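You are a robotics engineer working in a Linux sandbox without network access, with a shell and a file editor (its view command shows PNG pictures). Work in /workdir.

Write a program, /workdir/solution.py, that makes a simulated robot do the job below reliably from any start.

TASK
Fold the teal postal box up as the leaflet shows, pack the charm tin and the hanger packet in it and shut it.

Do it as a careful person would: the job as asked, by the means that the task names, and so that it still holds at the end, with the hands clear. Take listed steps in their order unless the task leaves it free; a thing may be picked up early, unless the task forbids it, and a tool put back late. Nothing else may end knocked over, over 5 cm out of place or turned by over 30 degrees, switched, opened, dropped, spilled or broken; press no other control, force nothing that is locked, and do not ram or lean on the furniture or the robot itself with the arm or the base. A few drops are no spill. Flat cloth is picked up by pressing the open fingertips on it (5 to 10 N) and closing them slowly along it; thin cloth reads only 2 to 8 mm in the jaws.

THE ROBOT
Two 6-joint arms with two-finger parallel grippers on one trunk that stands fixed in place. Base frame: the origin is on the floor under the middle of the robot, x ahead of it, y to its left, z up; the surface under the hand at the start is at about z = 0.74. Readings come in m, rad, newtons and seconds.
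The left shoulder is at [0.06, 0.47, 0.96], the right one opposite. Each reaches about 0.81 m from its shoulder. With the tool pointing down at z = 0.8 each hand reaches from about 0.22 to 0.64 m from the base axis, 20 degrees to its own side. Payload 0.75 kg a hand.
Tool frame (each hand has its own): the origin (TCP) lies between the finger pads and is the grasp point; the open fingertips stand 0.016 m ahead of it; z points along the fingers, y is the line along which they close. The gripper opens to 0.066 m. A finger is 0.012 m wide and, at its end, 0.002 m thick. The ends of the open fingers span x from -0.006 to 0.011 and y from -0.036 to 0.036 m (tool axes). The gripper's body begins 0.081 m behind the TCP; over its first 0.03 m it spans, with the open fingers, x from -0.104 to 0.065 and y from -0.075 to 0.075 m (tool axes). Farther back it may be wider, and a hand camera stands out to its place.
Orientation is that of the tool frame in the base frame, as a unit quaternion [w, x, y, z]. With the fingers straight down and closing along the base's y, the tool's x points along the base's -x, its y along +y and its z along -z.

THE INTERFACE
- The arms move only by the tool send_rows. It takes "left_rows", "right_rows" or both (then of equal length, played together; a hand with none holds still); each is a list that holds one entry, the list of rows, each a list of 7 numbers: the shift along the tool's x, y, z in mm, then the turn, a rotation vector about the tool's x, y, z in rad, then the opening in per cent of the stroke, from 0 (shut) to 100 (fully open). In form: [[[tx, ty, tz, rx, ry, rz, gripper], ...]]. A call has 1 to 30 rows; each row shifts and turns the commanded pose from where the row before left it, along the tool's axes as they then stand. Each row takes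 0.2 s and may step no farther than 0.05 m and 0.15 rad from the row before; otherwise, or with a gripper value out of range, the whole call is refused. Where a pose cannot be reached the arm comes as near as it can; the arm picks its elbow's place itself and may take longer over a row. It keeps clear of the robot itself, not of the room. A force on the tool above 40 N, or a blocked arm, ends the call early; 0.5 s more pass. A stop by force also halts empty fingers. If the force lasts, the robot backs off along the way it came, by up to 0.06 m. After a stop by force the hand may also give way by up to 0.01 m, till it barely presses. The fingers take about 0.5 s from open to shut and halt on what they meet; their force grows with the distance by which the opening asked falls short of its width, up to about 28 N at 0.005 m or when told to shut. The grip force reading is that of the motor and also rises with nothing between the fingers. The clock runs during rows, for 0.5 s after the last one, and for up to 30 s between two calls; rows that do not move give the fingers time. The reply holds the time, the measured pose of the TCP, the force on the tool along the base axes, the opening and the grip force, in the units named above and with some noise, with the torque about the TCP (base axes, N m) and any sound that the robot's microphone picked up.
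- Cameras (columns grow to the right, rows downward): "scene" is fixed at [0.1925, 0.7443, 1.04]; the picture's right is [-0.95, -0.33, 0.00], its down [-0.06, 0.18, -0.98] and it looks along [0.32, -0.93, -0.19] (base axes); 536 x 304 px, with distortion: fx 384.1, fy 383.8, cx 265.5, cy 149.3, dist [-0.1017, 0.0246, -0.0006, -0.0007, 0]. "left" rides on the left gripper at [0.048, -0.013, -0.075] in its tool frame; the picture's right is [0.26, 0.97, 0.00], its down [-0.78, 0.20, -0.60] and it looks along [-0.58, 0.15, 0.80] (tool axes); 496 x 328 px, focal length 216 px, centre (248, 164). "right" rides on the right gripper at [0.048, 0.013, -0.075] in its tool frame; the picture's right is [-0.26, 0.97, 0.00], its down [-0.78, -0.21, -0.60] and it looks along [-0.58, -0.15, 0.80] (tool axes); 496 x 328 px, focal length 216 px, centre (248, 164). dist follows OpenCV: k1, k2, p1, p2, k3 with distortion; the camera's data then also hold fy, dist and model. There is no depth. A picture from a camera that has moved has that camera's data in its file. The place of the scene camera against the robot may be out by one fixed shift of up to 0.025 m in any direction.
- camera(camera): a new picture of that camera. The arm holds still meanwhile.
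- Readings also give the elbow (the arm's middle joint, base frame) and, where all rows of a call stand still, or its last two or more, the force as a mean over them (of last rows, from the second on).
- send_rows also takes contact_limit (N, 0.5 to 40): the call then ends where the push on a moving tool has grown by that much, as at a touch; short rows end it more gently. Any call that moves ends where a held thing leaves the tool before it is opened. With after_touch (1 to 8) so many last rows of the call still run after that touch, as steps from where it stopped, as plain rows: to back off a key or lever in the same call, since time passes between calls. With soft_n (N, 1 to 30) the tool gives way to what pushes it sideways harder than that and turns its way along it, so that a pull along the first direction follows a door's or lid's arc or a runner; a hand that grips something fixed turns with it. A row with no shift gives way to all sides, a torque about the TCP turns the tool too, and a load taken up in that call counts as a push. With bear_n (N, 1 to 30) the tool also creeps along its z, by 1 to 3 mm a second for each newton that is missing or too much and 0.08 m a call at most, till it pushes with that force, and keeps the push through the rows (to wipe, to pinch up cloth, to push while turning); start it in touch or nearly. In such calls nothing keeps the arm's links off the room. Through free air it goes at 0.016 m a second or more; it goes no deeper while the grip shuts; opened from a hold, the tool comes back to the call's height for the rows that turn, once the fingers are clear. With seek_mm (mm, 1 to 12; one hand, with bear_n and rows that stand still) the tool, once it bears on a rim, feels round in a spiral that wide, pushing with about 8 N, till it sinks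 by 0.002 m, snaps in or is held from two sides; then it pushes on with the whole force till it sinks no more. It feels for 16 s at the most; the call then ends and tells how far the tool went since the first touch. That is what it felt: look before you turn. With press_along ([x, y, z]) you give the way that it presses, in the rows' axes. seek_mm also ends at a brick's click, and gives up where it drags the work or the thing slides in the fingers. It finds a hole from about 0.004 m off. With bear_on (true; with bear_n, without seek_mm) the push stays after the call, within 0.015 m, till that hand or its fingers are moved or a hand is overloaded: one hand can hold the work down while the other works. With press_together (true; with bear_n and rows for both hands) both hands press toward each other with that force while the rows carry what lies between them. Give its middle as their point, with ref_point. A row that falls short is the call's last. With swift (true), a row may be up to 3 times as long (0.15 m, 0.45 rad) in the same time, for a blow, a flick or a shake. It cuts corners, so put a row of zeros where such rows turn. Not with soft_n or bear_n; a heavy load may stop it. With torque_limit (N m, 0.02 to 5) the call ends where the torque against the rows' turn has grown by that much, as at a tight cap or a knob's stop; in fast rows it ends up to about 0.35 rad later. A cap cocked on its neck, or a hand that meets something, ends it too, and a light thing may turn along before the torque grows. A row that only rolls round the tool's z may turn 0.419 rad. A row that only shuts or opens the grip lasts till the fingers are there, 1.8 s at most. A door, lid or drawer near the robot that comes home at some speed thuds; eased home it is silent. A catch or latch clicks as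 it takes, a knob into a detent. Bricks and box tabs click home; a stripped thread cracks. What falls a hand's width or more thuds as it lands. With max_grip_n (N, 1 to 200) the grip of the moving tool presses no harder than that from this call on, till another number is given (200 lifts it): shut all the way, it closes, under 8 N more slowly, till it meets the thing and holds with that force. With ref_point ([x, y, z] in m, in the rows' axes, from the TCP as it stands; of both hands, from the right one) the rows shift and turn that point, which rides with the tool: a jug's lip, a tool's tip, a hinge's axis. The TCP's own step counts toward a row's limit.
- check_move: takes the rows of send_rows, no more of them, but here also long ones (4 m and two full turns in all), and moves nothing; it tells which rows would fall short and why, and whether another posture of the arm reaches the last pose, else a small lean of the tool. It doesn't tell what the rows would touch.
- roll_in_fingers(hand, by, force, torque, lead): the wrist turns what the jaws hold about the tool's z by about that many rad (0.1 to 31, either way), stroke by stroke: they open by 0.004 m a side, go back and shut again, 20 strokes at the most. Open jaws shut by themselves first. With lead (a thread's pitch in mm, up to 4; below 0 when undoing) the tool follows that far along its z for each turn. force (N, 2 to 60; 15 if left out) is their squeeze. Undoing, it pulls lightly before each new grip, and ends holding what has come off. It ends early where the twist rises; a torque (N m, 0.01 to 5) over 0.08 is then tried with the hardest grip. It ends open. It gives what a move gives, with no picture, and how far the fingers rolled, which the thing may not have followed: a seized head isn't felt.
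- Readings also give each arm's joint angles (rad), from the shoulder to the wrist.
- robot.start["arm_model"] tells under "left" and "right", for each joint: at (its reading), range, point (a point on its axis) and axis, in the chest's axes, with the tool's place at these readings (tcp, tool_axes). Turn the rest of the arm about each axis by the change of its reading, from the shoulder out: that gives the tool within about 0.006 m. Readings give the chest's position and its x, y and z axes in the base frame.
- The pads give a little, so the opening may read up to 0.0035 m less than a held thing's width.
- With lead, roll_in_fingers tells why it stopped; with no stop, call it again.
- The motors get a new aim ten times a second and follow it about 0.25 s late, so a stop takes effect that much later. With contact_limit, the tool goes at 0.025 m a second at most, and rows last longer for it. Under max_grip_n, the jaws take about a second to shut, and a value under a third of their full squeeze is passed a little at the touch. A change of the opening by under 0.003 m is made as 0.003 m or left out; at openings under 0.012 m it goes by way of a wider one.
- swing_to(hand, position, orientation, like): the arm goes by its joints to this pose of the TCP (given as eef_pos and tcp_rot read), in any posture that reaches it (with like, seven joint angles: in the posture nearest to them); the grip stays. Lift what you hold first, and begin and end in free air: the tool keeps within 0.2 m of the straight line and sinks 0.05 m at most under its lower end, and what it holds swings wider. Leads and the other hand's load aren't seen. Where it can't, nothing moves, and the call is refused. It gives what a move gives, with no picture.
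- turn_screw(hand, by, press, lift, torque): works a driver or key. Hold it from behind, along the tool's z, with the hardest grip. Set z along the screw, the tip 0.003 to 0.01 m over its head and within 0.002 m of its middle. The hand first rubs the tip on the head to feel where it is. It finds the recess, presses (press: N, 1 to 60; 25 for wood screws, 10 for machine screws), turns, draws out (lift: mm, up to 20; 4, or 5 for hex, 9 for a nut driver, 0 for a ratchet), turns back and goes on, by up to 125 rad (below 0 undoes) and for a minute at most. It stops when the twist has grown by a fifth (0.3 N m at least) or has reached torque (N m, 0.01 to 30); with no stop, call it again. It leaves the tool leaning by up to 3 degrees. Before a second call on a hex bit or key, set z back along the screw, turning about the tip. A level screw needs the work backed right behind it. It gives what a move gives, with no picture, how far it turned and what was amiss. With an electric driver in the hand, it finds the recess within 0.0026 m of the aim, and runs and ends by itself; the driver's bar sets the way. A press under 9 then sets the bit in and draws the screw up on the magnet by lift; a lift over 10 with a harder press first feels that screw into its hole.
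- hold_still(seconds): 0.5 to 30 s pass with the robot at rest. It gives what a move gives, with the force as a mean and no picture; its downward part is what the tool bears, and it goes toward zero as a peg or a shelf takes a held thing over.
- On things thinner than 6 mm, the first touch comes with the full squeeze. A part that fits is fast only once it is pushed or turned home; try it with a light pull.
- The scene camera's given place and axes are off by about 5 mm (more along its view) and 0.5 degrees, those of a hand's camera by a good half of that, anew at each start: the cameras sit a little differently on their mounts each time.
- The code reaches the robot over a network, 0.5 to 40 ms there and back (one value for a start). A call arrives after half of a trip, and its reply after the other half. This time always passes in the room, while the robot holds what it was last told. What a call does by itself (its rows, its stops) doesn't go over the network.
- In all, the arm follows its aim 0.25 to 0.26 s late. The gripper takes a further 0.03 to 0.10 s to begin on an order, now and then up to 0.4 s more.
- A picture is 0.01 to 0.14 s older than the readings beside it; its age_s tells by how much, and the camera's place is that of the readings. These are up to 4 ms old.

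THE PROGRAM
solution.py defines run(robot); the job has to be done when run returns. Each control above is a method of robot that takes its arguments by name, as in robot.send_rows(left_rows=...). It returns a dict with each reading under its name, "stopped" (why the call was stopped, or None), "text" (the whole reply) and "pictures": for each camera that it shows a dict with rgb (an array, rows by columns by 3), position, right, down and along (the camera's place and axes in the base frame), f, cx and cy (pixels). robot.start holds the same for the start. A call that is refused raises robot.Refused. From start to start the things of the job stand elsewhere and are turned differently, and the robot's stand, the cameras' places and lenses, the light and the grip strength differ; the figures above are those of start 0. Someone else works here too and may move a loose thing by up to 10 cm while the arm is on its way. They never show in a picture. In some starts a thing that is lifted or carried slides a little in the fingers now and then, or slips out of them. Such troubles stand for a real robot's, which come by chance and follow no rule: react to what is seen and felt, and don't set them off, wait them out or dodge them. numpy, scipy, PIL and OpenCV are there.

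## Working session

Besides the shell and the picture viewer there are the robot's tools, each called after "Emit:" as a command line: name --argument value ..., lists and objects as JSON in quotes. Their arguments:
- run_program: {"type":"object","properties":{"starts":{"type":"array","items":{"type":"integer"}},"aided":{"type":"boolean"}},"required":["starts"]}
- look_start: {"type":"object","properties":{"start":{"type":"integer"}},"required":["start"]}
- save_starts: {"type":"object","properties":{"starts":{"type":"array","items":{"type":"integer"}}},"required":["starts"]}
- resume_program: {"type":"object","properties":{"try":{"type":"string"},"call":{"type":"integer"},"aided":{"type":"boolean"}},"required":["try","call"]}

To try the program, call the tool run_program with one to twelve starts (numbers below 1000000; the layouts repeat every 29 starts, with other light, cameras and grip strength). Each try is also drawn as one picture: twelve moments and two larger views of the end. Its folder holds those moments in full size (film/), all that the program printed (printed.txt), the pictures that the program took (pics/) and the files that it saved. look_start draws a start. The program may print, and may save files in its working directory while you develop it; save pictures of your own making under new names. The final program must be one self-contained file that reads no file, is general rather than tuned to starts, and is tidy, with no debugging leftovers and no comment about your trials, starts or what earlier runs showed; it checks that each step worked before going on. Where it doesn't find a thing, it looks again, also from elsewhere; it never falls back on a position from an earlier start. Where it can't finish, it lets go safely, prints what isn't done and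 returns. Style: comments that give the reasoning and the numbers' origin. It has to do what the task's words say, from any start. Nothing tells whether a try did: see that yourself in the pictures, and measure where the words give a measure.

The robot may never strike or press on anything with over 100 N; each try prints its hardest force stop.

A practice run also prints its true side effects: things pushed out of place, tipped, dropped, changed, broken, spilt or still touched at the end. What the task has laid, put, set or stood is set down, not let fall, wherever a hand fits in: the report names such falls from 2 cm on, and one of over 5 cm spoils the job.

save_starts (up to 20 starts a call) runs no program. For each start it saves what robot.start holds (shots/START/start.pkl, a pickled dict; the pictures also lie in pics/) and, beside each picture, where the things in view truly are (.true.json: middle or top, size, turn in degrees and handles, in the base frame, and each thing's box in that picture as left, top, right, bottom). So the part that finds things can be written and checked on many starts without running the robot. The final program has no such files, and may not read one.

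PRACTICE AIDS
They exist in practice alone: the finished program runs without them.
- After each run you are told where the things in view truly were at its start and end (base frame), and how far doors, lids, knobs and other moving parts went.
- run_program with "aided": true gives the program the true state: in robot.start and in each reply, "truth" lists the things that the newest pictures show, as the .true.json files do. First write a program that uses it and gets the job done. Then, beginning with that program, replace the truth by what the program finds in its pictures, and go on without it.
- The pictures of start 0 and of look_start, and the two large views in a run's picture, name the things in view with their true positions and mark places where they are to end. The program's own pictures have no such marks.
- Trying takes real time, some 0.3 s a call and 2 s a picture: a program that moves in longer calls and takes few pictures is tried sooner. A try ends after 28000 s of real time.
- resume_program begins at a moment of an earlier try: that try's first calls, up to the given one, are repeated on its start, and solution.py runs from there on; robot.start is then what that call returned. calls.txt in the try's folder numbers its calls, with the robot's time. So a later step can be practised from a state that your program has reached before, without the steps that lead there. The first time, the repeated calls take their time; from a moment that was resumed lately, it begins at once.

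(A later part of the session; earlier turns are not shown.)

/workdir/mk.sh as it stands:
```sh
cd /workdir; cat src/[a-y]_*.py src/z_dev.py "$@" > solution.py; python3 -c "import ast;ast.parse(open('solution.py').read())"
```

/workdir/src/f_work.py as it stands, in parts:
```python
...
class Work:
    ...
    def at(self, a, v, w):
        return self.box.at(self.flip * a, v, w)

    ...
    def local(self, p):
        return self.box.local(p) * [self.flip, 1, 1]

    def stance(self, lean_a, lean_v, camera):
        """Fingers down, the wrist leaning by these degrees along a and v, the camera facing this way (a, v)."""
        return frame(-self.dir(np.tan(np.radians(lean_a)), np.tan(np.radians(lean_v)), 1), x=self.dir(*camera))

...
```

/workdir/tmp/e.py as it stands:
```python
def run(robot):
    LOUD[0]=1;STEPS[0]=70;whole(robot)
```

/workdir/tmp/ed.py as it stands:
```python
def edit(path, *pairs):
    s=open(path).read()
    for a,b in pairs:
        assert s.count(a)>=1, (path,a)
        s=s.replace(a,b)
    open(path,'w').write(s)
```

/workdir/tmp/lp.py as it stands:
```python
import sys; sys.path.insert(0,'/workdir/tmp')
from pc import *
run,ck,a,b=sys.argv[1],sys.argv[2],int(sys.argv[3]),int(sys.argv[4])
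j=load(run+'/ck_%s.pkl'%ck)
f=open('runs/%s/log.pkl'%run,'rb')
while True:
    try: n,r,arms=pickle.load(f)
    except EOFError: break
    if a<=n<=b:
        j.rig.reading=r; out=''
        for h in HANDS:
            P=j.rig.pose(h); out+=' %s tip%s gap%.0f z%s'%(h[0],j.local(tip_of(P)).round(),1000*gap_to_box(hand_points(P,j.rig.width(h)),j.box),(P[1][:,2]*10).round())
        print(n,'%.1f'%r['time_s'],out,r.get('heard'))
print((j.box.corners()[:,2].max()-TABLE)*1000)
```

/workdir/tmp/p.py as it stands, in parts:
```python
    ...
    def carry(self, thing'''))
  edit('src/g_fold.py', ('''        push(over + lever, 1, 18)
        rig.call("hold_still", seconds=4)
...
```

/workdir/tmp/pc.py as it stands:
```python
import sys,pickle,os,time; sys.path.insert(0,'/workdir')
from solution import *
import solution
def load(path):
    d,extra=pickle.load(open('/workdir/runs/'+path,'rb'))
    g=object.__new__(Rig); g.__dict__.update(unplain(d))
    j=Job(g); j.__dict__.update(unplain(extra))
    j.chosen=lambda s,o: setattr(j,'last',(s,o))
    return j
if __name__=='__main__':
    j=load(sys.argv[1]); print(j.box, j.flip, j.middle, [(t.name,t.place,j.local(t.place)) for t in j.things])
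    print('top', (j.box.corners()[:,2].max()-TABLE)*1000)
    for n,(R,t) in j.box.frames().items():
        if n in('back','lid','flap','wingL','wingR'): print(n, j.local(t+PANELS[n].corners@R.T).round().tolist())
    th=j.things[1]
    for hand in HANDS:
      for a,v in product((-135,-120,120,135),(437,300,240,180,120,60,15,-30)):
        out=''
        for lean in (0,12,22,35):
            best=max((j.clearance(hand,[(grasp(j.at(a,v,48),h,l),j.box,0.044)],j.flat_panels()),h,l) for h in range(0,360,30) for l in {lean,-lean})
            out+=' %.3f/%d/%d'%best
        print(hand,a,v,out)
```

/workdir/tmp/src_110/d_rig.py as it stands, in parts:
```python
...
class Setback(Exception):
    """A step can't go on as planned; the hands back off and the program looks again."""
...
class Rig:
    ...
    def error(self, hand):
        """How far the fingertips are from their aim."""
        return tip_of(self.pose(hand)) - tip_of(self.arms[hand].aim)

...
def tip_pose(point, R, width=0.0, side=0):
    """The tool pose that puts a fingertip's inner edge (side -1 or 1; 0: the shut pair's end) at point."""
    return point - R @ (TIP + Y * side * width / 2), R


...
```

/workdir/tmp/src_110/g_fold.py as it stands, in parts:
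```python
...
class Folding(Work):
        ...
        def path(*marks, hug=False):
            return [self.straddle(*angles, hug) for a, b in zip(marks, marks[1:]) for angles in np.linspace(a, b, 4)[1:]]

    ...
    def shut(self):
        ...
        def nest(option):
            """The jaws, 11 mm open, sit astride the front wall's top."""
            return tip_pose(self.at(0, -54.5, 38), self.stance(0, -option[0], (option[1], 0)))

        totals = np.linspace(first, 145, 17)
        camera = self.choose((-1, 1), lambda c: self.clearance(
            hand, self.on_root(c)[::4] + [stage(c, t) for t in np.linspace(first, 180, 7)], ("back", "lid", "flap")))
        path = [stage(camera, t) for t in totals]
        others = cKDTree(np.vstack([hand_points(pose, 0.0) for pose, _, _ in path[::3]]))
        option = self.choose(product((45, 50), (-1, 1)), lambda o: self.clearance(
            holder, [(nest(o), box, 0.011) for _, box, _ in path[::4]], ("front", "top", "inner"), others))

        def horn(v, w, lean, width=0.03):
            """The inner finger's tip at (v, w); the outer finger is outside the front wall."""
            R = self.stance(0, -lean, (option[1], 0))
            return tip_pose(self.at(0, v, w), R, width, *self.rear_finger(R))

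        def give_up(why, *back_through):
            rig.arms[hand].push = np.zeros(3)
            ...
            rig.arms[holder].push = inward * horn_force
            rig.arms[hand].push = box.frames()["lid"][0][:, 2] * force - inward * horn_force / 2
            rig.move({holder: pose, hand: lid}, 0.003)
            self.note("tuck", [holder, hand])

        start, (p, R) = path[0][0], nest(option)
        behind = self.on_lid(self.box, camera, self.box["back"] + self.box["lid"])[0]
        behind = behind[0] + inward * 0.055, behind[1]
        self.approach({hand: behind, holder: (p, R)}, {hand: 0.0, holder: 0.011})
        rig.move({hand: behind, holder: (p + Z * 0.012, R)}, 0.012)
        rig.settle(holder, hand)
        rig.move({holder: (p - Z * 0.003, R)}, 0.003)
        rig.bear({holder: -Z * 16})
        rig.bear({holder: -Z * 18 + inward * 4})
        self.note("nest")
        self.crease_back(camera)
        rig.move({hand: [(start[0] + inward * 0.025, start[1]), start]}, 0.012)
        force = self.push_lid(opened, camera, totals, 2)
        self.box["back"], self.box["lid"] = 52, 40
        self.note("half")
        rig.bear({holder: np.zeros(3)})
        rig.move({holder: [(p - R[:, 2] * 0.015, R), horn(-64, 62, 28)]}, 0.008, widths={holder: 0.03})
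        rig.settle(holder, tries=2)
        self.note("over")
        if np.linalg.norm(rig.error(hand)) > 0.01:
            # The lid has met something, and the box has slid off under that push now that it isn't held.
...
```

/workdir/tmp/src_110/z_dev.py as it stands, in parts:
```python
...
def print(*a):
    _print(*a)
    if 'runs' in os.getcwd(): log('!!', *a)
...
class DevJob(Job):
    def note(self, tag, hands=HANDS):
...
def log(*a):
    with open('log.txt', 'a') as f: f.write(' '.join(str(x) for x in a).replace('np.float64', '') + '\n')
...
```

```bash
cd /workdir && for d in runs/10[1-9]_* runs/11*; do [ -f $d/log.txt ] && grep -H -B4 "^nest" $d/log.txt | grep -E "nest|inspect" | sed 's/runs\///;s/\/log.txt.//' | awk '/inspect/{sub(/.*\| m/,"m"); i=substr($0,1,22)} /nest/{s=$0; n=index(s," F ["); print $1, substr(s,n,62), i}'; done | sed 's/ L \[.*\] m/ m/' | cut -c1-130; python3 - <<'EOF'
import sys; sys.path.insert(0,'/workdir/tmp')
from pc import *
for r,c in (('111_start24',777),('111_start24',839),('111_start24',914),('111_start40',795),('111_start40',856),('111_start40',980)):
    j=load('%s/ck_%d.pkl'%(r,c)); tb=j.rig.tb
    print(r,c,[(n[:5],(tb.local(np.array(t['centre']))).round(),t['yaw']) for n,t in j.rig.things.items() if n in('charm tin','hanger packet')])
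EOF
```

```text
101_start1nest  F [  0.7 -54.7  35.2] e[ 0.7 -0.2  0.2] F[  0   4 -18]  m0.87 [1.4 2.8] -0.2 
101_start20nest  F [  1.8 -53.8  38.2] e[1.8 0.7 3.2] F[  1   5 -22] L [  0.3  m0.78 [ 1.8 -2.6] -0.7
101_start3nest  F [ -0.  -54.2  36.8] e[-0.   0.3  1.8] F[  2   6 -22] L [  0 m0.92 [-2.8 -3.7] -0.2
101_start6nest  F [  2.  -52.2  38.1] e[2.  2.3 3.1] F[ -1   3 -20] L [  0.2  m0.85 [ 4.5 -1.9] -0.2
102_start41nest  F [  1.8 -52.5  37.2] e[1.8 2.  2.2] F[ -1   2 -18] L [  0.9  m0.86 [-0.8  0.9] -0.3
102_start41nest  F [  1.2 -52.9  37. ] e[1.2 1.6 2. ] F[ -1   3 -19] L [ -0.1  m0.87 [-1.3  0.9] -0.4
102_start41nest  F [  1.1 -53.4  36.9] e[1.1 1.1 1.9] F[  0   4 -20] L [ -0.3  m0.81 [-0.8 -0.5] -0.2
102_start41nest  F [  2.6 -53.3  37.3] e[2.6 1.2 2.3] F[ -1   3 -19] L [ -0.3  m0.86 [-2.   0.1] 0.0 
102_start41nest  F [  2.6 -53.1  37.4] e[2.6 1.4 2.4] F[ -1   3 -19] L [  0.2  m0.85 [-1.7 -0. ] -0.4
102_start44nest  F [  0.7 -55.1  36.6] e[ 0.7 -0.6  1.6] F[  1   6 -21] L [ -0 m0.82 [ 5.2 -1.4] -0.5
102_start44nest  F [  1.6 -55.2  35.2] e[ 1.6 -0.7  0.2] F[ -1   4 -18] L [  1 m0.81 [ 3.5 -1.8] -0.2
102_start50nest  F [  1.1 -53.9  36.8] e[1.1 0.6 1.8] F[  0   5 -20]  m0.88 [ 3.  -0.7] -0.4
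102_start50nest  F [  1.3 -55.8  36.9] e[ 1.3 -1.3  1.9] F[  2   7 -22]  m0.88 [3.5 0.5] -0.2 t
102_start56nest  F [  2.4 -53.2  36.8] e[2.4 1.3 1.8] F[ -2   2 -18]  m0.94 [3.1 2.3] 0.4 
103_start41nest  F [  1.6 -53.1  37. ] e[1.6 1.4 2. ] F[ -1   3 -19] L [ -0.3  
104_start41nest  F [  1.9 -54.1  36.9] e[1.9 0.4 1.9] F[  0   4 -20] L [ -0.3  
105_start41nest  F [  1.5 -53.4  37. ] e[1.5 1.1 2. ] F[  0   4 -19] L [ -0.6  
106_start41nest  F [  1.9 -52.5  36.9] e[1.9 2.  1.9] F[ -2   2 -17] L [ -0.6  
107_start31nest  F [  1.4 -52.1  36.9] e[1.4 2.4 1.9] F[ -1   2 -17] L [  0.1  m0.76 [ 2.5 -0.8] 0.8 
107_start33nest  F [  0.3 -54.5  36.6] e[0.3 0.  1.6] F[  1   6 -21] L [  1.6  m0.82 [ 4.2 -0.5] 0.3 
107_start37nest  F [  2.3 -52.8  36.8] e[2.3 1.7 1.8] F[ -2   2 -17] L [  0.5  m0.83 [-6.4 -0.4] 0.2 
107_start37nest  F [  0.3 -56.3  33.6] e[ 0.3 -1.8 -1.4] F[  0   5 -17] L [  1 m0.78 [-7.1 -2. ] 0.3 
107_start39nest  F [  2.7 -52.8  37.7] e[2.7 1.7 2.7] F[ -1   3 -19] L [ -0.3  m0.81 [ 1.8 -4.3] -0.1
107_start67nest  F [  0.7 -53.4  37.6] e[0.7 1.1 2.6] F[  1   5 -21]  m0.83 [-4.6  2.1] 0.0 
108_start37nest  F [ -0.1 -52.5  36.8] e[-0.1  2.   1.8] F[  0   3 -19] L [  0 
109_start37nest  F [  1.  -53.4  37.3] e[1.  1.1 2.3] F[  1   5 -21] L [  1.5  
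110_start42nest  F [  1.4 -52.5  36.7] e[1.4 2.  1.7] F[ -2   2 -17] L [ -1.   m0.86 [-8.3 -0.1] -0.0
110_start43nest  F [  2.5 -54.7  37.5] e[ 2.5 -0.2  2.5] F[  0   6 -21] L [  0 m0.63 [5.1 2.5] 1.0 wi
110_start46nest  F [  1.8 -53.1  36.8] e[1.8 1.4 1.8] F[ -1   3 -18]  m0.86 [-1.8 -0. ] -0.3
110_start47nest  F [  1.4 -53.9  38.5] e[1.4 0.6 3.5] F[  2   6 -23]  m0.89 [2.6 1.8] -0.7 
110_start63nest  F [  1.  -52.7  36.3] e[1.  1.8 1.3] F[ -1   2 -17] L [  2.1  m0.86 [-3.7  0.5] 0.3 
111_start19nest  F [  0.4 -54.1  38.4] e[0.4 0.4 3.4] F[  3   7 -24] L [ -0.3  m0.83 [ 1.2 -7.1] -0.9
111_start23nest  F [  1.1 -53.7  37.2] e[1.1 0.8 2.2] F[  1   5 -21]  m0.79 [ 6.3 -2.3] -0.6
111_start24nest  F [ -9.7 -58.   20.4] e[ -9.7  -3.5 -14.6] F[-3 -3  1]  m0.88 [-2.4  2.6] 0.3 
111_start24nest  F [  1.5 -53.8  37.3] e[1.5 0.7 2.3] F[  0   5 -20]  m0.90 [-2.2  2.4] -0.3
111_start25nest  F [  1.7 -54.   35.6] e[1.7 0.5 0.6] F[ -2   2 -17] L [  1.2  m0.86 [-2.   3.5] 0.5 
111_start26nest  F [  1.1 -53.8  37.6] e[1.1 0.7 2.6] F[  1   5 -21]  m0.89 [-6.2  3.4] -0.3
111_start28nest  F [  1.1 -53.9  36.3] e[1.1 0.6 1.3] F[  0   4 -19]  m0.82 [ 5.3 -0.9] 0.3 
111_start40nest  F [  0.1 -56.1  32.4] e[ 0.1 -1.6 -2.6] F[ -1   3 -15] L [  0 m0.77 [5.8 1.1] -0.8 b
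111_start40nest  F [ -0.5 -52.4  34.3] e[-0.5  2.1 -0.7] F[ -2   0 -14] L [  1 m0.74 [4.2 1.2] 0.0 fl
111_start40nest  F [  0.4 -55.   35.7] e[ 0.4 -0.5  0.7] F[  1   5 -20] L [  0 m0.82 [4.1 0.9] 0.2 to
111_start43nest  F [  1.8 -53.7  37.6] e[1.8 0.8 2.6] F[  0   5 -21] L [  0.7  m0.74 [4.6 2.7] 1.2 wi
111_start24 777 [('charm', array([-30.,   0.,  11.]), 36.0), ('hange', array([35.,  2., 11.]), 29.0)]
111_start24 839 [('charm', array([-36., -21.,  11.]), 43.0), ('hange', array([ 48., -27.,  11.]), -1.0)]
111_start24 914 [('charm', array([-37., -20.,  11.]), 43.0), ('hange', array([ 46., -27.,  11.]), -1.0)]
111_start40 795 [('charm', array([-34.,   3.,  11.]), 91.0), ('hange', array([29.,  5., 11.]), -150.0)]
111_start40 856 [('charm', array([-46., -18.,  11.]), 97.0), ('hange', array([ 47., -21.,  11.]), 162.0)]
111_start40 980 [('charm', array([-38., -18.,  11.]), 117.0), ('hange', array([ 41., -22.,  11.]), -179.0)]
```

```bash
cd /workdir && sed -i 's/j.local(tip_of(P)).round(),/j.local(tip_of(P)).round(1),/; s/ z%s.%(h\[0\]/ w%.1f z%s'"'"'%(h[0]/; s/,(P\[1\]\[:,2\]\*10).round())/,j.rig.width(h)*1e3,(P[1][:,2]*100).round())/' tmp/lp.py && python3 tmp/lp.py 111_start24 777 778 790 | sed 's/ l tip.* r tip/ r tip/'; python3 tmp/lp.py 111_start24 839 840 850 | sed 's/ l tip.* r tip/ r tip/'; python3 tmp/lp.py 111_start40 795 796 822 | sed 's/ r tip.*//'; sed -n 1,75p src/b_model.py
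```

```text
778 1191.6  r tip[  1.1 -79.6 105. ] gap65 w10.7 z[  0.  70. -71.] None
779 1192.5  r tip[  1.9 -54.2  68.6] gap22 w10.7 z[  0.  70. -71.] None
781 1193.5  r tip[  1.9 -53.6  48.8] gap4 w10.7 z[  0.  71. -71.] None
782 1194.2  r tip[ -0.7 -54.7  47.9] gap4 w10.7 z[  0.  70. -71.] None
783 1194.9  r tip[ -1.2 -54.9  48.8] gap4 w10.7 z[  0.  71. -71.] None
784 1195.6  r tip[ -0.2 -54.6  51. ] gap6 w10.7 z[  1.  71. -71.] None
785 1197.4  r tip[  1.3 -51.2  39.3] gap-1 w11.2 z[  1.  71. -70.] None
786 1199.2  r tip[  1.5 -52.5  36.9] gap-1 w13.0 z[  1.  70. -71.] None
787 1200.1  r tip[ -9.7 -58.   20.4] gap-1 w10.7 z[ -2.  68. -73.] None
788 1202.2  r tip[-10.  -58.   20.1] gap-1 w10.9 z[ -2.  68. -73.] None
789 1202.9  r tip[-10.1 -58.   20. ] gap-1 w10.9 z[ -2.  68. -73.] None
790 1204.0  r tip[-10.3 -58.2  19.8] gap-1 w10.9 z[ -2.  68. -74.] None
112.18911063637482
840 1267.7  r tip[  3.2 -75.5 103.7] gap62 w10.7 z[  1.  70. -71.] None
841 1268.6  r tip[  1.2 -54.2  65.4] gap18 w10.7 z[  1.  70. -71.] None
843 1269.6  r tip[  2.1 -53.3  48.9] gap3 w10.7 z[  1.  71. -71.] None
844 1270.3  r tip[ -0.2 -54.8  46.5] gap3 w10.7 z[  1.  70. -71.] None
845 1271.0  r tip[ -0.7 -54.6  48.6] gap4 w10.7 z[  1.  70. -71.] None
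846 1271.8  r tip[ -1.  -54.4  49.4] gap5 w10.7 z[  1.  71. -71.] None
847 1273.5  r tip[  1.  -53.5  38.6] gap-0 w10.9 z[  1.  71. -71.] None
848 1275.2  r tip[  1.5 -54.   37.3] gap-1 w13.0 z[  1.  70. -71.] None
849 1276.1  r tip[  1.5 -53.8  37.3] gap-1 w12.7 z[  1.  70. -71.] None
850 1278.2  r tip[  1.4 -53.6  37.3] gap-1 w12.7 z[  1.  70. -71.] None
102.39867758145927
796 1271.2  l tip[  0.  -78.3 107.8] gap67 w11.4 z[  1. -70. -71.]
797 1272.1  l tip[ -0.3 -55.   69.5] gap23 w11.4 z[  1. -71. -71.]
799 1273.2  l tip[ -0.4 -54.1  50.5] gap6 w11.4 z[  0. -71. -71.]
800 1273.9  l tip[ -0.2 -54.   50.4] gap5 w11.4 z[  0. -71. -71.]
801 1275.6  l tip[  1.  -52.7  38.1] gap-0 w11.8 z[  1. -71. -71.]
802 1277.4  l tip[  0.6 -55.1  33.8] gap-1 w13.3 z[  0. -70. -71.]
803 1278.3  l tip[  0.1 -56.1  32.4] gap-1 w13.7 z[  1. -70. -72.]
804 1280.5  l tip[ -0.1 -56.2  32.1] gap-0 w13.7 z[  1. -69. -72.]
805 1281.3  l tip[ -0.2 -56.2  32.1] gap-0 w13.7 z[  1. -69. -72.]
806 1282.5  l tip[ -0.2 -56.2  32.1] gap-0 w13.7 z[  1. -69. -72.]
807 1283.4  l tip[ -0.3 -56.1  32.1] gap-1 w13.7 z[  0. -69. -72.]
808 1284.5  l tip[ -0.4 -56.   32.1] gap-1 w13.7 z[  0. -69. -72.]
809 1285.2  l tip[ -0.4 -56.   32.1] gap-1 w13.7 z[  0. -69. -72.]
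810 1286.0  l tip[ -0.4 -56.1  32. ] gap-1 w13.7 z[  0. -69. -72.]
811 1286.7  l tip[ -0.3 -56.1  32. ] gap-1 w13.7 z[  0. -69. -72.]
812 1287.5  l tip[ -0.3 -56.1  32. ] gap-1 w13.7 z[  0. -69. -72.]
813 1288.2  l tip[ -0.3 -56.2  31.9] gap-1 w13.7 z[  0. -69. -72.]
814 1289.0  l tip[ -0.3 -56.9  31.8] gap-1 w13.7 z[  0. -69. -72.]
815 1289.7  l tip[ -0.4 -57.9  30.7] gap-1 w13.7 z[  0. -69. -72.]
816 1290.4  l tip[ -0.2 -59.2  29.8] gap-1 w13.7 z[  0. -69. -72.]
817 1291.6  l tip[-11.1 -57.5  19. ] gap-1 w8.5 z[ -2. -68. -74.]
818 1292.3  l tip[-11.1 -57.6  19. ] gap-1 w8.5 z[ -2. -68. -74.]
819 1293.1  l tip[-11.2 -57.6  19. ] gap-1 w8.5 z[ -2. -68. -74.]
820 1295.0  l tip[-11.3 -58.4  18.6] gap-1 w8.5 z[ -3. -67. -74.]
821 1296.0  l tip[-11.5 -58.4  18.4] gap-1 w8.5 z[ -3. -67. -74.]
822 1296.9  l tip[-11.5 -58.5  18.3] gap-1 w8.5 z[ -3. -67. -74.]
110.39907676371308


# ---------------------------------------------------------------- the box as a chain of panels
TABLE = 0.740  # the task gives the surface's height
CARD = 0.0028  # the card's thickness


def _mirror(half):
    return half + [(-u, v) for u, v in half[::-1]]


def _panels():
    """Parent, a point of the crease, direction away from it and outline of each panel, in mm as measured on the flat
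    blank: u runs along the front wall, v toward the lid, both from the floor's middle. fear, bear: front and back ear."""
    out = {"base": (None, (0, 0), (0, 1), _mirror([(76.5, -54.2), (76.5, 54.2)])),
           "front": ("base", (0, -54.2), (0, -1), _mirror([(77.5, -93.2), (77.5, -54.2)])),
           "top": ("front", (0, -93.2), (0, -1), _mirror([(74, -99.9), (74, -93.2)])),
           "inner": ("top", (0, -99.9), (0, -1), _mirror([(71, -137), (74, -99.9)])),
           "back": ("base", (0, 54.2), (0, 1), _mirror([(76.5, 54.2), (76.5, 93.1)])),
           "lid": ("back", (0, 93.1), (0, 1), _mirror([(72, 93.1), (72, 191.1)])),
           "flap": ("lid", (0, 191.1), (0, 1), _mirror([(66.7, 191.1), (55.5, 221.3)]))}
    for tag, s in (("R", 1), ("L", -1)):
        def own(pts):
            return [(s * u, v) for u, v in pts[::s]]
        out["side" + tag] = ("base", (s * 76.5, 0), (s, 0),
                             own([(76.5, -50.7), (115.5, -50.7), (115.5, 50.7), (76.5, 50.7)]))
        out["fear" + tag] = ("side" + tag, (s * 96.7, -50.7), (0, -1),
                             own([(79.3, -100), (104, -100), (113.8, -81), (113.8, -50.7), (79.3, -50.7)]))
        out["bear" + tag] = ("side" + tag, (s * 96.7, 50.7), (0, 1),
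                             own([(79.3, 50.7), (113.8, 50.7), (113.8, 78), (104, 97), (79.3, 97)]))
        out["wing" + tag] = ("lid", (s * 72, 142), (s, 0),
                             own([(72, 97), (80, 101.5), (89.5, 109.5), (103.8, 133), (103.8, 171.3), (72, 185)]))
    return out


class Panel:
    def __init__(self, name, parent, hinge, outward, outline):
        self.name, self.parent = name, parent
        self.hinge = vec(*hinge, 0) / 1000
        self.outward = vec(*outward, 0)
        self.axis = np.cross(self.outward, Z)
        self.corners = np.array([(u, v, 0) for u, v in outline], float) / 1000
        along = np.roll(self.corners, -1, 0) - self.corners
        self.lengths = np.linalg.norm(along, axis=1)
        self.along = along / self.lengths[:, None]
        self.normals = np.cross(self.along, Z)
        self.planes = np.vstack([self.normals, Z, -Z])
        self.limits = np.r_[(self.normals * self.corners).sum(1), CARD / 2, CARD / 2]

    def covers(self, points):
        return (points @ self.planes[:-2].T <= self.limits[:-2]).all(-1)

    def strike(self, R, t, origin, rays):
        """How near each ray meets the panel (1 / ray lengths; 0 or less: not at all), and whether on teal."""
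        normals = self.planes @ R.T
        gaps = self.limits - normals @ (origin - t) + 1e-9
        if gaps.min() > 0:
            return np.zeros(rays.shape[1:]), np.zeros(rays.shape[1:], bool)
        nearness = np.tensordot((normals / gaps[:, None]).astype(rays.dtype), rays, 1)
        entry = nearness[gaps < 0].min(0)
        return entry * (entry > nearness[gaps > 0].max(0)), ~(nearness[(gaps < 0) & self.cut] == entry).any(0)


def _mark_cut_faces(panels):
    """An edge is a crease where another panel lies beyond its middle; elsewhere it shows the brown cut card."""
    for panel in panels.values():
        beyond = panel.corners + panel.along * panel.lengths[:, None] / 2 + panel.normals * 0.0005
        panel.cut = np.r_[~np.any([other.covers(beyond) for other in panels.values()], 0), False, False]
    return panels


PANELS = _mark_cut_faces({name: Panel(name, *data) for name, data in _panels().items()})
HINGES = [name for name in PANELS if name != "base"]
```

```bash
cd /workdir && cat > tmp/x.py <<'EOF'
import sys; sys.path.insert(0,'tmp')
from ed import edit
edit('src/g_fold.py',
('''            """The jaws, 11 mm open, sit astride the front wall's top."""
            return tip_pose(self.at(0, -54.5, 38), self.stance(0, -option[0], (option[1], 0)))
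''','''            """One fingertip on the front wall's top, the other against its outer face."""
            return tip_pose(self.at(0, -55.5, 39), self.stance(0, -option[0], (option[1], 0)))
'''),
('''[(nest(o), box, 0.011) for''','''[(nest(o), box, NOTCH) for'''),
('''{hand: 0.0, holder: 0.011})''','''{hand: 0.0, holder: NOTCH})'''),
('''        self.note("nest")
''','''        self.note("nest")
        if rig.error(holder)[2] < -0.002:
            raise Setback("the fingers have slipped off the front wall")
'''))
EOF
python3 tmp/x.py; sed -n 1,12p src/g_fold.py
```

```text
# ---------------------------------------------------------------- folding
SET = 0.59  # the share of its greatest angle that a crease keeps


class Arc:
    """Poses of the open gripper whose outer finger follows a panel round its crease."""

    def __init__(self, box, name, edge, side, width, lean_along, camera):
        R, t = box.frames()[PANELS[name].parent]
        self.centre, self.out = t + R @ PANELS[name].hinge, R @ PANELS[name].outward
```

```bash
cd /workdir && cat > tmp/x.py <<'EOF'
import sys; sys.path.insert(0,'tmp')
from ed import edit
edit('src/g_fold.py',
('''SET = 0.59  # the share of its greatest angle that a crease keeps
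''','''SET = 0.59  # the share of its greatest angle that a crease keeps
# The opening with which slanting fingers sit on the outer corner of the front wall, which is 9.5 mm thick. The load spreads
# them by 2 mm; any wider, the upper tip would drop inside the wall, and the jaws would lever the box over.
NOTCH = 0.008
'''))
EOF
python3 tmp/x.py; sh tmp/rs.sh 2 1 111_start24 777
```

```text
(no output)
```

Emit:
resume_program --try "111_start24" --call 777 --aided true

```text
start 24: the program ran to its end; ended at 1272 s after 96 calls; force stops 0; side effects: none; picture: runs/112_start24/film.png
truly, at the start (base frame, m): teal postal box middle [0.353, -0.145, 0.741], turned -73.0 degrees; charm tin middle [0.321, 0.046, 0.748], turned 34.0 degrees; teal postal box inside top [0.354, -0.144, 0.743], turned -73.0 degrees; hanger packet middle [0.488, -0.302, 0.748], turned 11.0 degrees; teal postal box left side middle [0.325, -0.053, 0.741], turned to 0.0 degrees (shut 90.0, open 0.0); teal postal box left front ear middle [0.253, -0.075, 0.741], turned to -0.0 degrees (shut 90.0, open 0.0); teal postal box left back ear middle [0.395, -0.032, 0.741], turned to 0.0 degrees (shut 90.0, open 0.0); teal postal box front wall middle [0.282, -0.166, 0.741], turned to -0.0 degrees (shut 90.0, open 0.0); teal postal box wall top middle [0.26, -0.173, 0.741], turned to -0.0 degrees (shut 90.0, open 0.0); teal postal box back wall middle [0.423, -0.123, 0.741], turned to -0.0 degrees (shut 90.0, open 0.0); teal postal box inner wall middle [0.239, -0.179, 0.741], turned to 0.0 degrees (shut 90.0, open 0.0); teal postal box left lid wing middle [0.466, -0.021, 0.741], turned to 0.0 degrees (shut 90.0, open 0.0); teal postal box right side middle [0.381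, -0.237, 0.741], turned to 0.0 degrees (shut 90.0, open 0.0); teal postal box right front ear middle [0.309, -0.258, 0.741], turned to -0.0 degrees (shut 90.0, open 0.0); teal postal box right back ear middle [0.45, -0.215, 0.741], turned to 0.0 degrees (shut 90.0, open 0.0); teal postal box lid middle [0.489, -0.103, 0.741], turned to -0.0 degrees (shut 90.0, open 0.0)
truly, at the end (base frame, m): teal postal box middle [0.386, -0.072, 0.741], turned -1.0 degrees; teal postal box inside top [0.386, -0.07, 0.743], turned -1.0 degrees; teal postal box wall top middle [0.385, -0.123, 0.781], turned to 81.3 degrees (shut 90.0, open 0.0); teal postal box front wall middle [0.385, -0.126, 0.761], turned to 89.3 degrees (shut 90.0, open 0.0); teal postal box inner wall middle [0.385, -0.119, 0.762], turned to 97.5 degrees (shut 90.0, open 0.0); teal postal box lid flap middle [0.385, -0.115, 0.765], turned to 85.7 degrees (shut 90.0, open 0.0); teal postal box back wall middle [0.387, -0.017, 0.761], turned to 86.8 degrees (shut 90.0, open 0.0); teal postal box lid middle [0.386, -0.065, 0.78], turned to 93.6 degrees (shut 90.0, open 0.0); teal postal box left side middle [0.31, -0.071, 0.761], turned to 91.0 degrees (shut 90.0, open 0.0); teal postal box right side middle [0.462, -0.074, 0.761], turned to 91.0 degrees (shut 90.0, open 0.0); box leaflet middle [0.678, -0.124, 0.873], turned -92.0 degrees
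truly, parts that move: teal postal box left side turns from 90 (shut) to 0 (open) degrees: 0 at the start, 0 to 159 on the way, 91 at the end; teal postal box left front ear turns from 90 (shut) to 0 (open) degrees: -0 at the start, -74.3 to 152.6 on the way, 89.5 at the end; teal postal box left back ear turns from 90 (shut) to 0 (open) degrees: 0 at the start, -74.2 to 153.1 on the way, 89.3 at the end; teal postal box front wall turns from 90 (shut) to 0 (open) degrees: -0 at the start, -0 to 91 on the way, 89.3 at the end; teal postal box wall top turns from 90 (shut) to 0 (open) degrees: -0 at the start, -0 to 94.4 on the way, 81.3 at the end; teal postal box back wall turns from 90 (shut) to 0 (open) degrees: -0 at the start, -1.7 to 91 on the way, 86.8 at the end; teal postal box inner wall turns from 90 (shut) to 0 (open) degrees: 0 at the start, 0 to 104.4 on the way, 97.5 at the end; teal postal box left lid wing turns from 90 (shut) to 0 (open) degrees: 0 at the start, -0.2 to 168.1 on the way, 99.5 at the end
DONE
```

```bash
cd /workdir; cat runs/112_start24/log.txt | cut -c1-250; python3 - <<'EOF'
import pickle
f=open('/workdir/runs/112_start24/log.pkl','rb')
while True:
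    try: n,r,a=pickle.load(f)
    except EOFError: break
    if n<815: print(n,round(r['right_grip_width']*1e3,1),end='; ')
EOF
```

```text
== shutting the lid #777
  chose -1 0.004
  chose (45, -1) 0.014
nest   #787 L [  0.3 205.   63. ] e[ 0.1 -0.3  0.8] F[ 0  0 -1] F [  1.8 -53.6  39.1] e[1.8 1.9 3.1] F[  0   3 -20] (0.384 -0.068 0) 
     k101 #792 e[-2.2  0.   2.6] push[-0. -1.  0.] w0/0 back=36 lid=24 
     k104 #796 e[-0.3  2.2 -1.5] push[-0. -2.  0.] w0/0 back=50 
     k107 #800 e[-4.3 -1.8  0.9] push[-0. -4. -1.] w0/0 front=91 back=73 
     k110 #804 e[-2.9  0.9 -1.4] push[-0. -3. -2.] w0/0 back=89 bearR=89 bearL=89 
root   #806 L [-1.8 51.4 48.8] e[-2.   2.8 -1.6] F[  5 -10  -6] F [  1.5 -53.3  38.9] e[1.5 2.2 2.9] F[ -1   3 -20] back=91 lid=31 
     k113 #812 e[-2.5  0.1  1.1] push[-0. -1.  0.] w0/0 back=55 lid=19 bearR=88 
     k116 #816 e[-2.5 -0.   1.8] push[-0. -1.  0.] w0/0 back=66 lid=21 
     k119 #820 e[-2.   0.2  1. ] push[-0. -0. -0.] w0/0 back=77 lid=24 
     k122 #824 e[-2.1 -1.1  1.5] push[-0. -1. -1.] w0/0 back=87 lid=28 bearR=89 
     k125 #828 e[-1.8 -0.7 -0.1] push[-0. -1. -1.] w0/0 back=91 lid=41 
     k128 #832 e[-1.7 -0.2  0.4] push[-0. -1. -2.] w0/0 lid=54 
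half   #833 L [-1.4 -6.8 85. ] e[-1.7 -0.3  0.4] F[ 2 -4 -3] F [  1.4 -53.4  39. ] e[1.4 2.1 3. ] F[  0   3 -20] 
over   #838 L [-1.4 -7.1 84.5] e[-1.7 -0.6 -0.1] F[ 1 -2 -2] F [  0.6 -78.2  53.5] e[ 0.6 -0.9 -1.4] F[-1 -1  3] front=89 
tuck   #840 F [ -0.8 -65.4  47.4] e[-0.8 -0.   0.2] F[ 1  2 -1] L [-1.5 -7.2 84.4] e[-1.8 -0.7 -0.2] F[ 1 -2 -2] flap=73 
tuck   #842 F [ -0.2 -50.6  38.2] e[-0.2  1.9 -1.2] F[-3  0  5] L [-1.1 -7.5 85.2] e[-1.4 -1.   0.6] F[ 1 -4 -3] flap=108 
tuck   #844 F [  0.8 -48.9  20.3] e[ 0.8  1.4 -1.1] F[-3 -3  6] L [ -0.4 -12.   73.2] e[-0.7  0.5 -1.6] F[ 0 -3 -3] lid=66 flap=104 
tuck   #846 F [  1.7 -49.1  19.2] e[ 1.7  1.7 -1.4] F[-5 -6  7] L [  0.  -15.8  68.8] e[-0.2 -0.1  0.9] F[ 1 -3 -7] (0.385 -0.070 0) lid=68 flap=106 
     k131 #850 e[-0.9  1.6 -1. ] push[-0. -1. -6.] w0/0 lid=77 flap=114 
in     #851 F [  1.7 -49.2  19. ] e[ 1.7  1.6 -1.5] F[-5 -6  7] L [ -0.7 -17.1  57.2] e[-0.9  1.6 -1. ] F[ 2 -5 -7] 
out    #854 F [  1.1 -55.5  20.4] e[ 1.1 -1.3 -4.8] F[-5 -5 10] L [ -0.4 -18.7  56.9] e[-0.6 -0.  -1.4] F[ 0  1 -3] (0.386 -0.074 -1) top=81 inner=98 back=87 lid=81 flap=110 
out    #856 F [  2.1 -61.6  24. ] e[ 2.1 -2.2 -6.1] F[-7 -7 13] L [  0.5 -18.2  56.7] e[ 0.3  0.5 -1.6] F[-1  1 -3] back=85 lid=82 flap=100 
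out    #858 F [  2.3 -66.1  31.5] e[ 2.3 -0.6 -4.5] F[-7 -7 12] L [  0.9 -17.7  56.1] e[ 0.7  1.  -2.1] F[-1  1 -2] flap=91 
off    #860 F [  2.2 -96.5  62.7] e[ 2.2 -1.9 -3.3] F[-4 -3  7] L [  0.8 -17.7  55.9] e[ 0.6  1.  -2.4] F[-1  1 -2] 
     k134 #864 e[-1.1  2.3 -0.6] push[-0.  0. -2.] w0/0 (0.386 -0.072 -1) back=87 lid=93 flap=86 
down   #865 L [ -0.9 -18.5  41.5] e[-1.   2.3 -0.6] F[ 4 -6 -6] F [  1.5 -97.3  62.4] e[ 1.5 -2.8 -3.7] F[-3 -2  6] 
  inspect #873  | m0.87 [-2.4  4.8] -0.1 back~93 lid~85 wingR~103
!! DONE
778 7.3; 779 7.3; 781 7.3; 782 7.3; 783 7.3; 784 7.8; 785 9.6; 786 9.9; 788 9.4; 789 9.1; 790 9.4; 791 9.4; 793 9.4; 794 9.6; 795 9.6; 797 9.4; 798 9.6; 799 9.6; 801 9.6; 802 9.6; 803 9.6; 805 9.6; 807 9.6; 808 9.6; 809 9.6; 810 9.6; 811 9.6; 813 9.6; 814 9.6; 
```

```bash
cd /workdir; printf 'def run(robot):\n    LOUD[0]=1;STEPS[0]=70;whole(robot)\n' > tmp/e.py; sh mk.sh tmp/e.py
```

```text
(no output)
```

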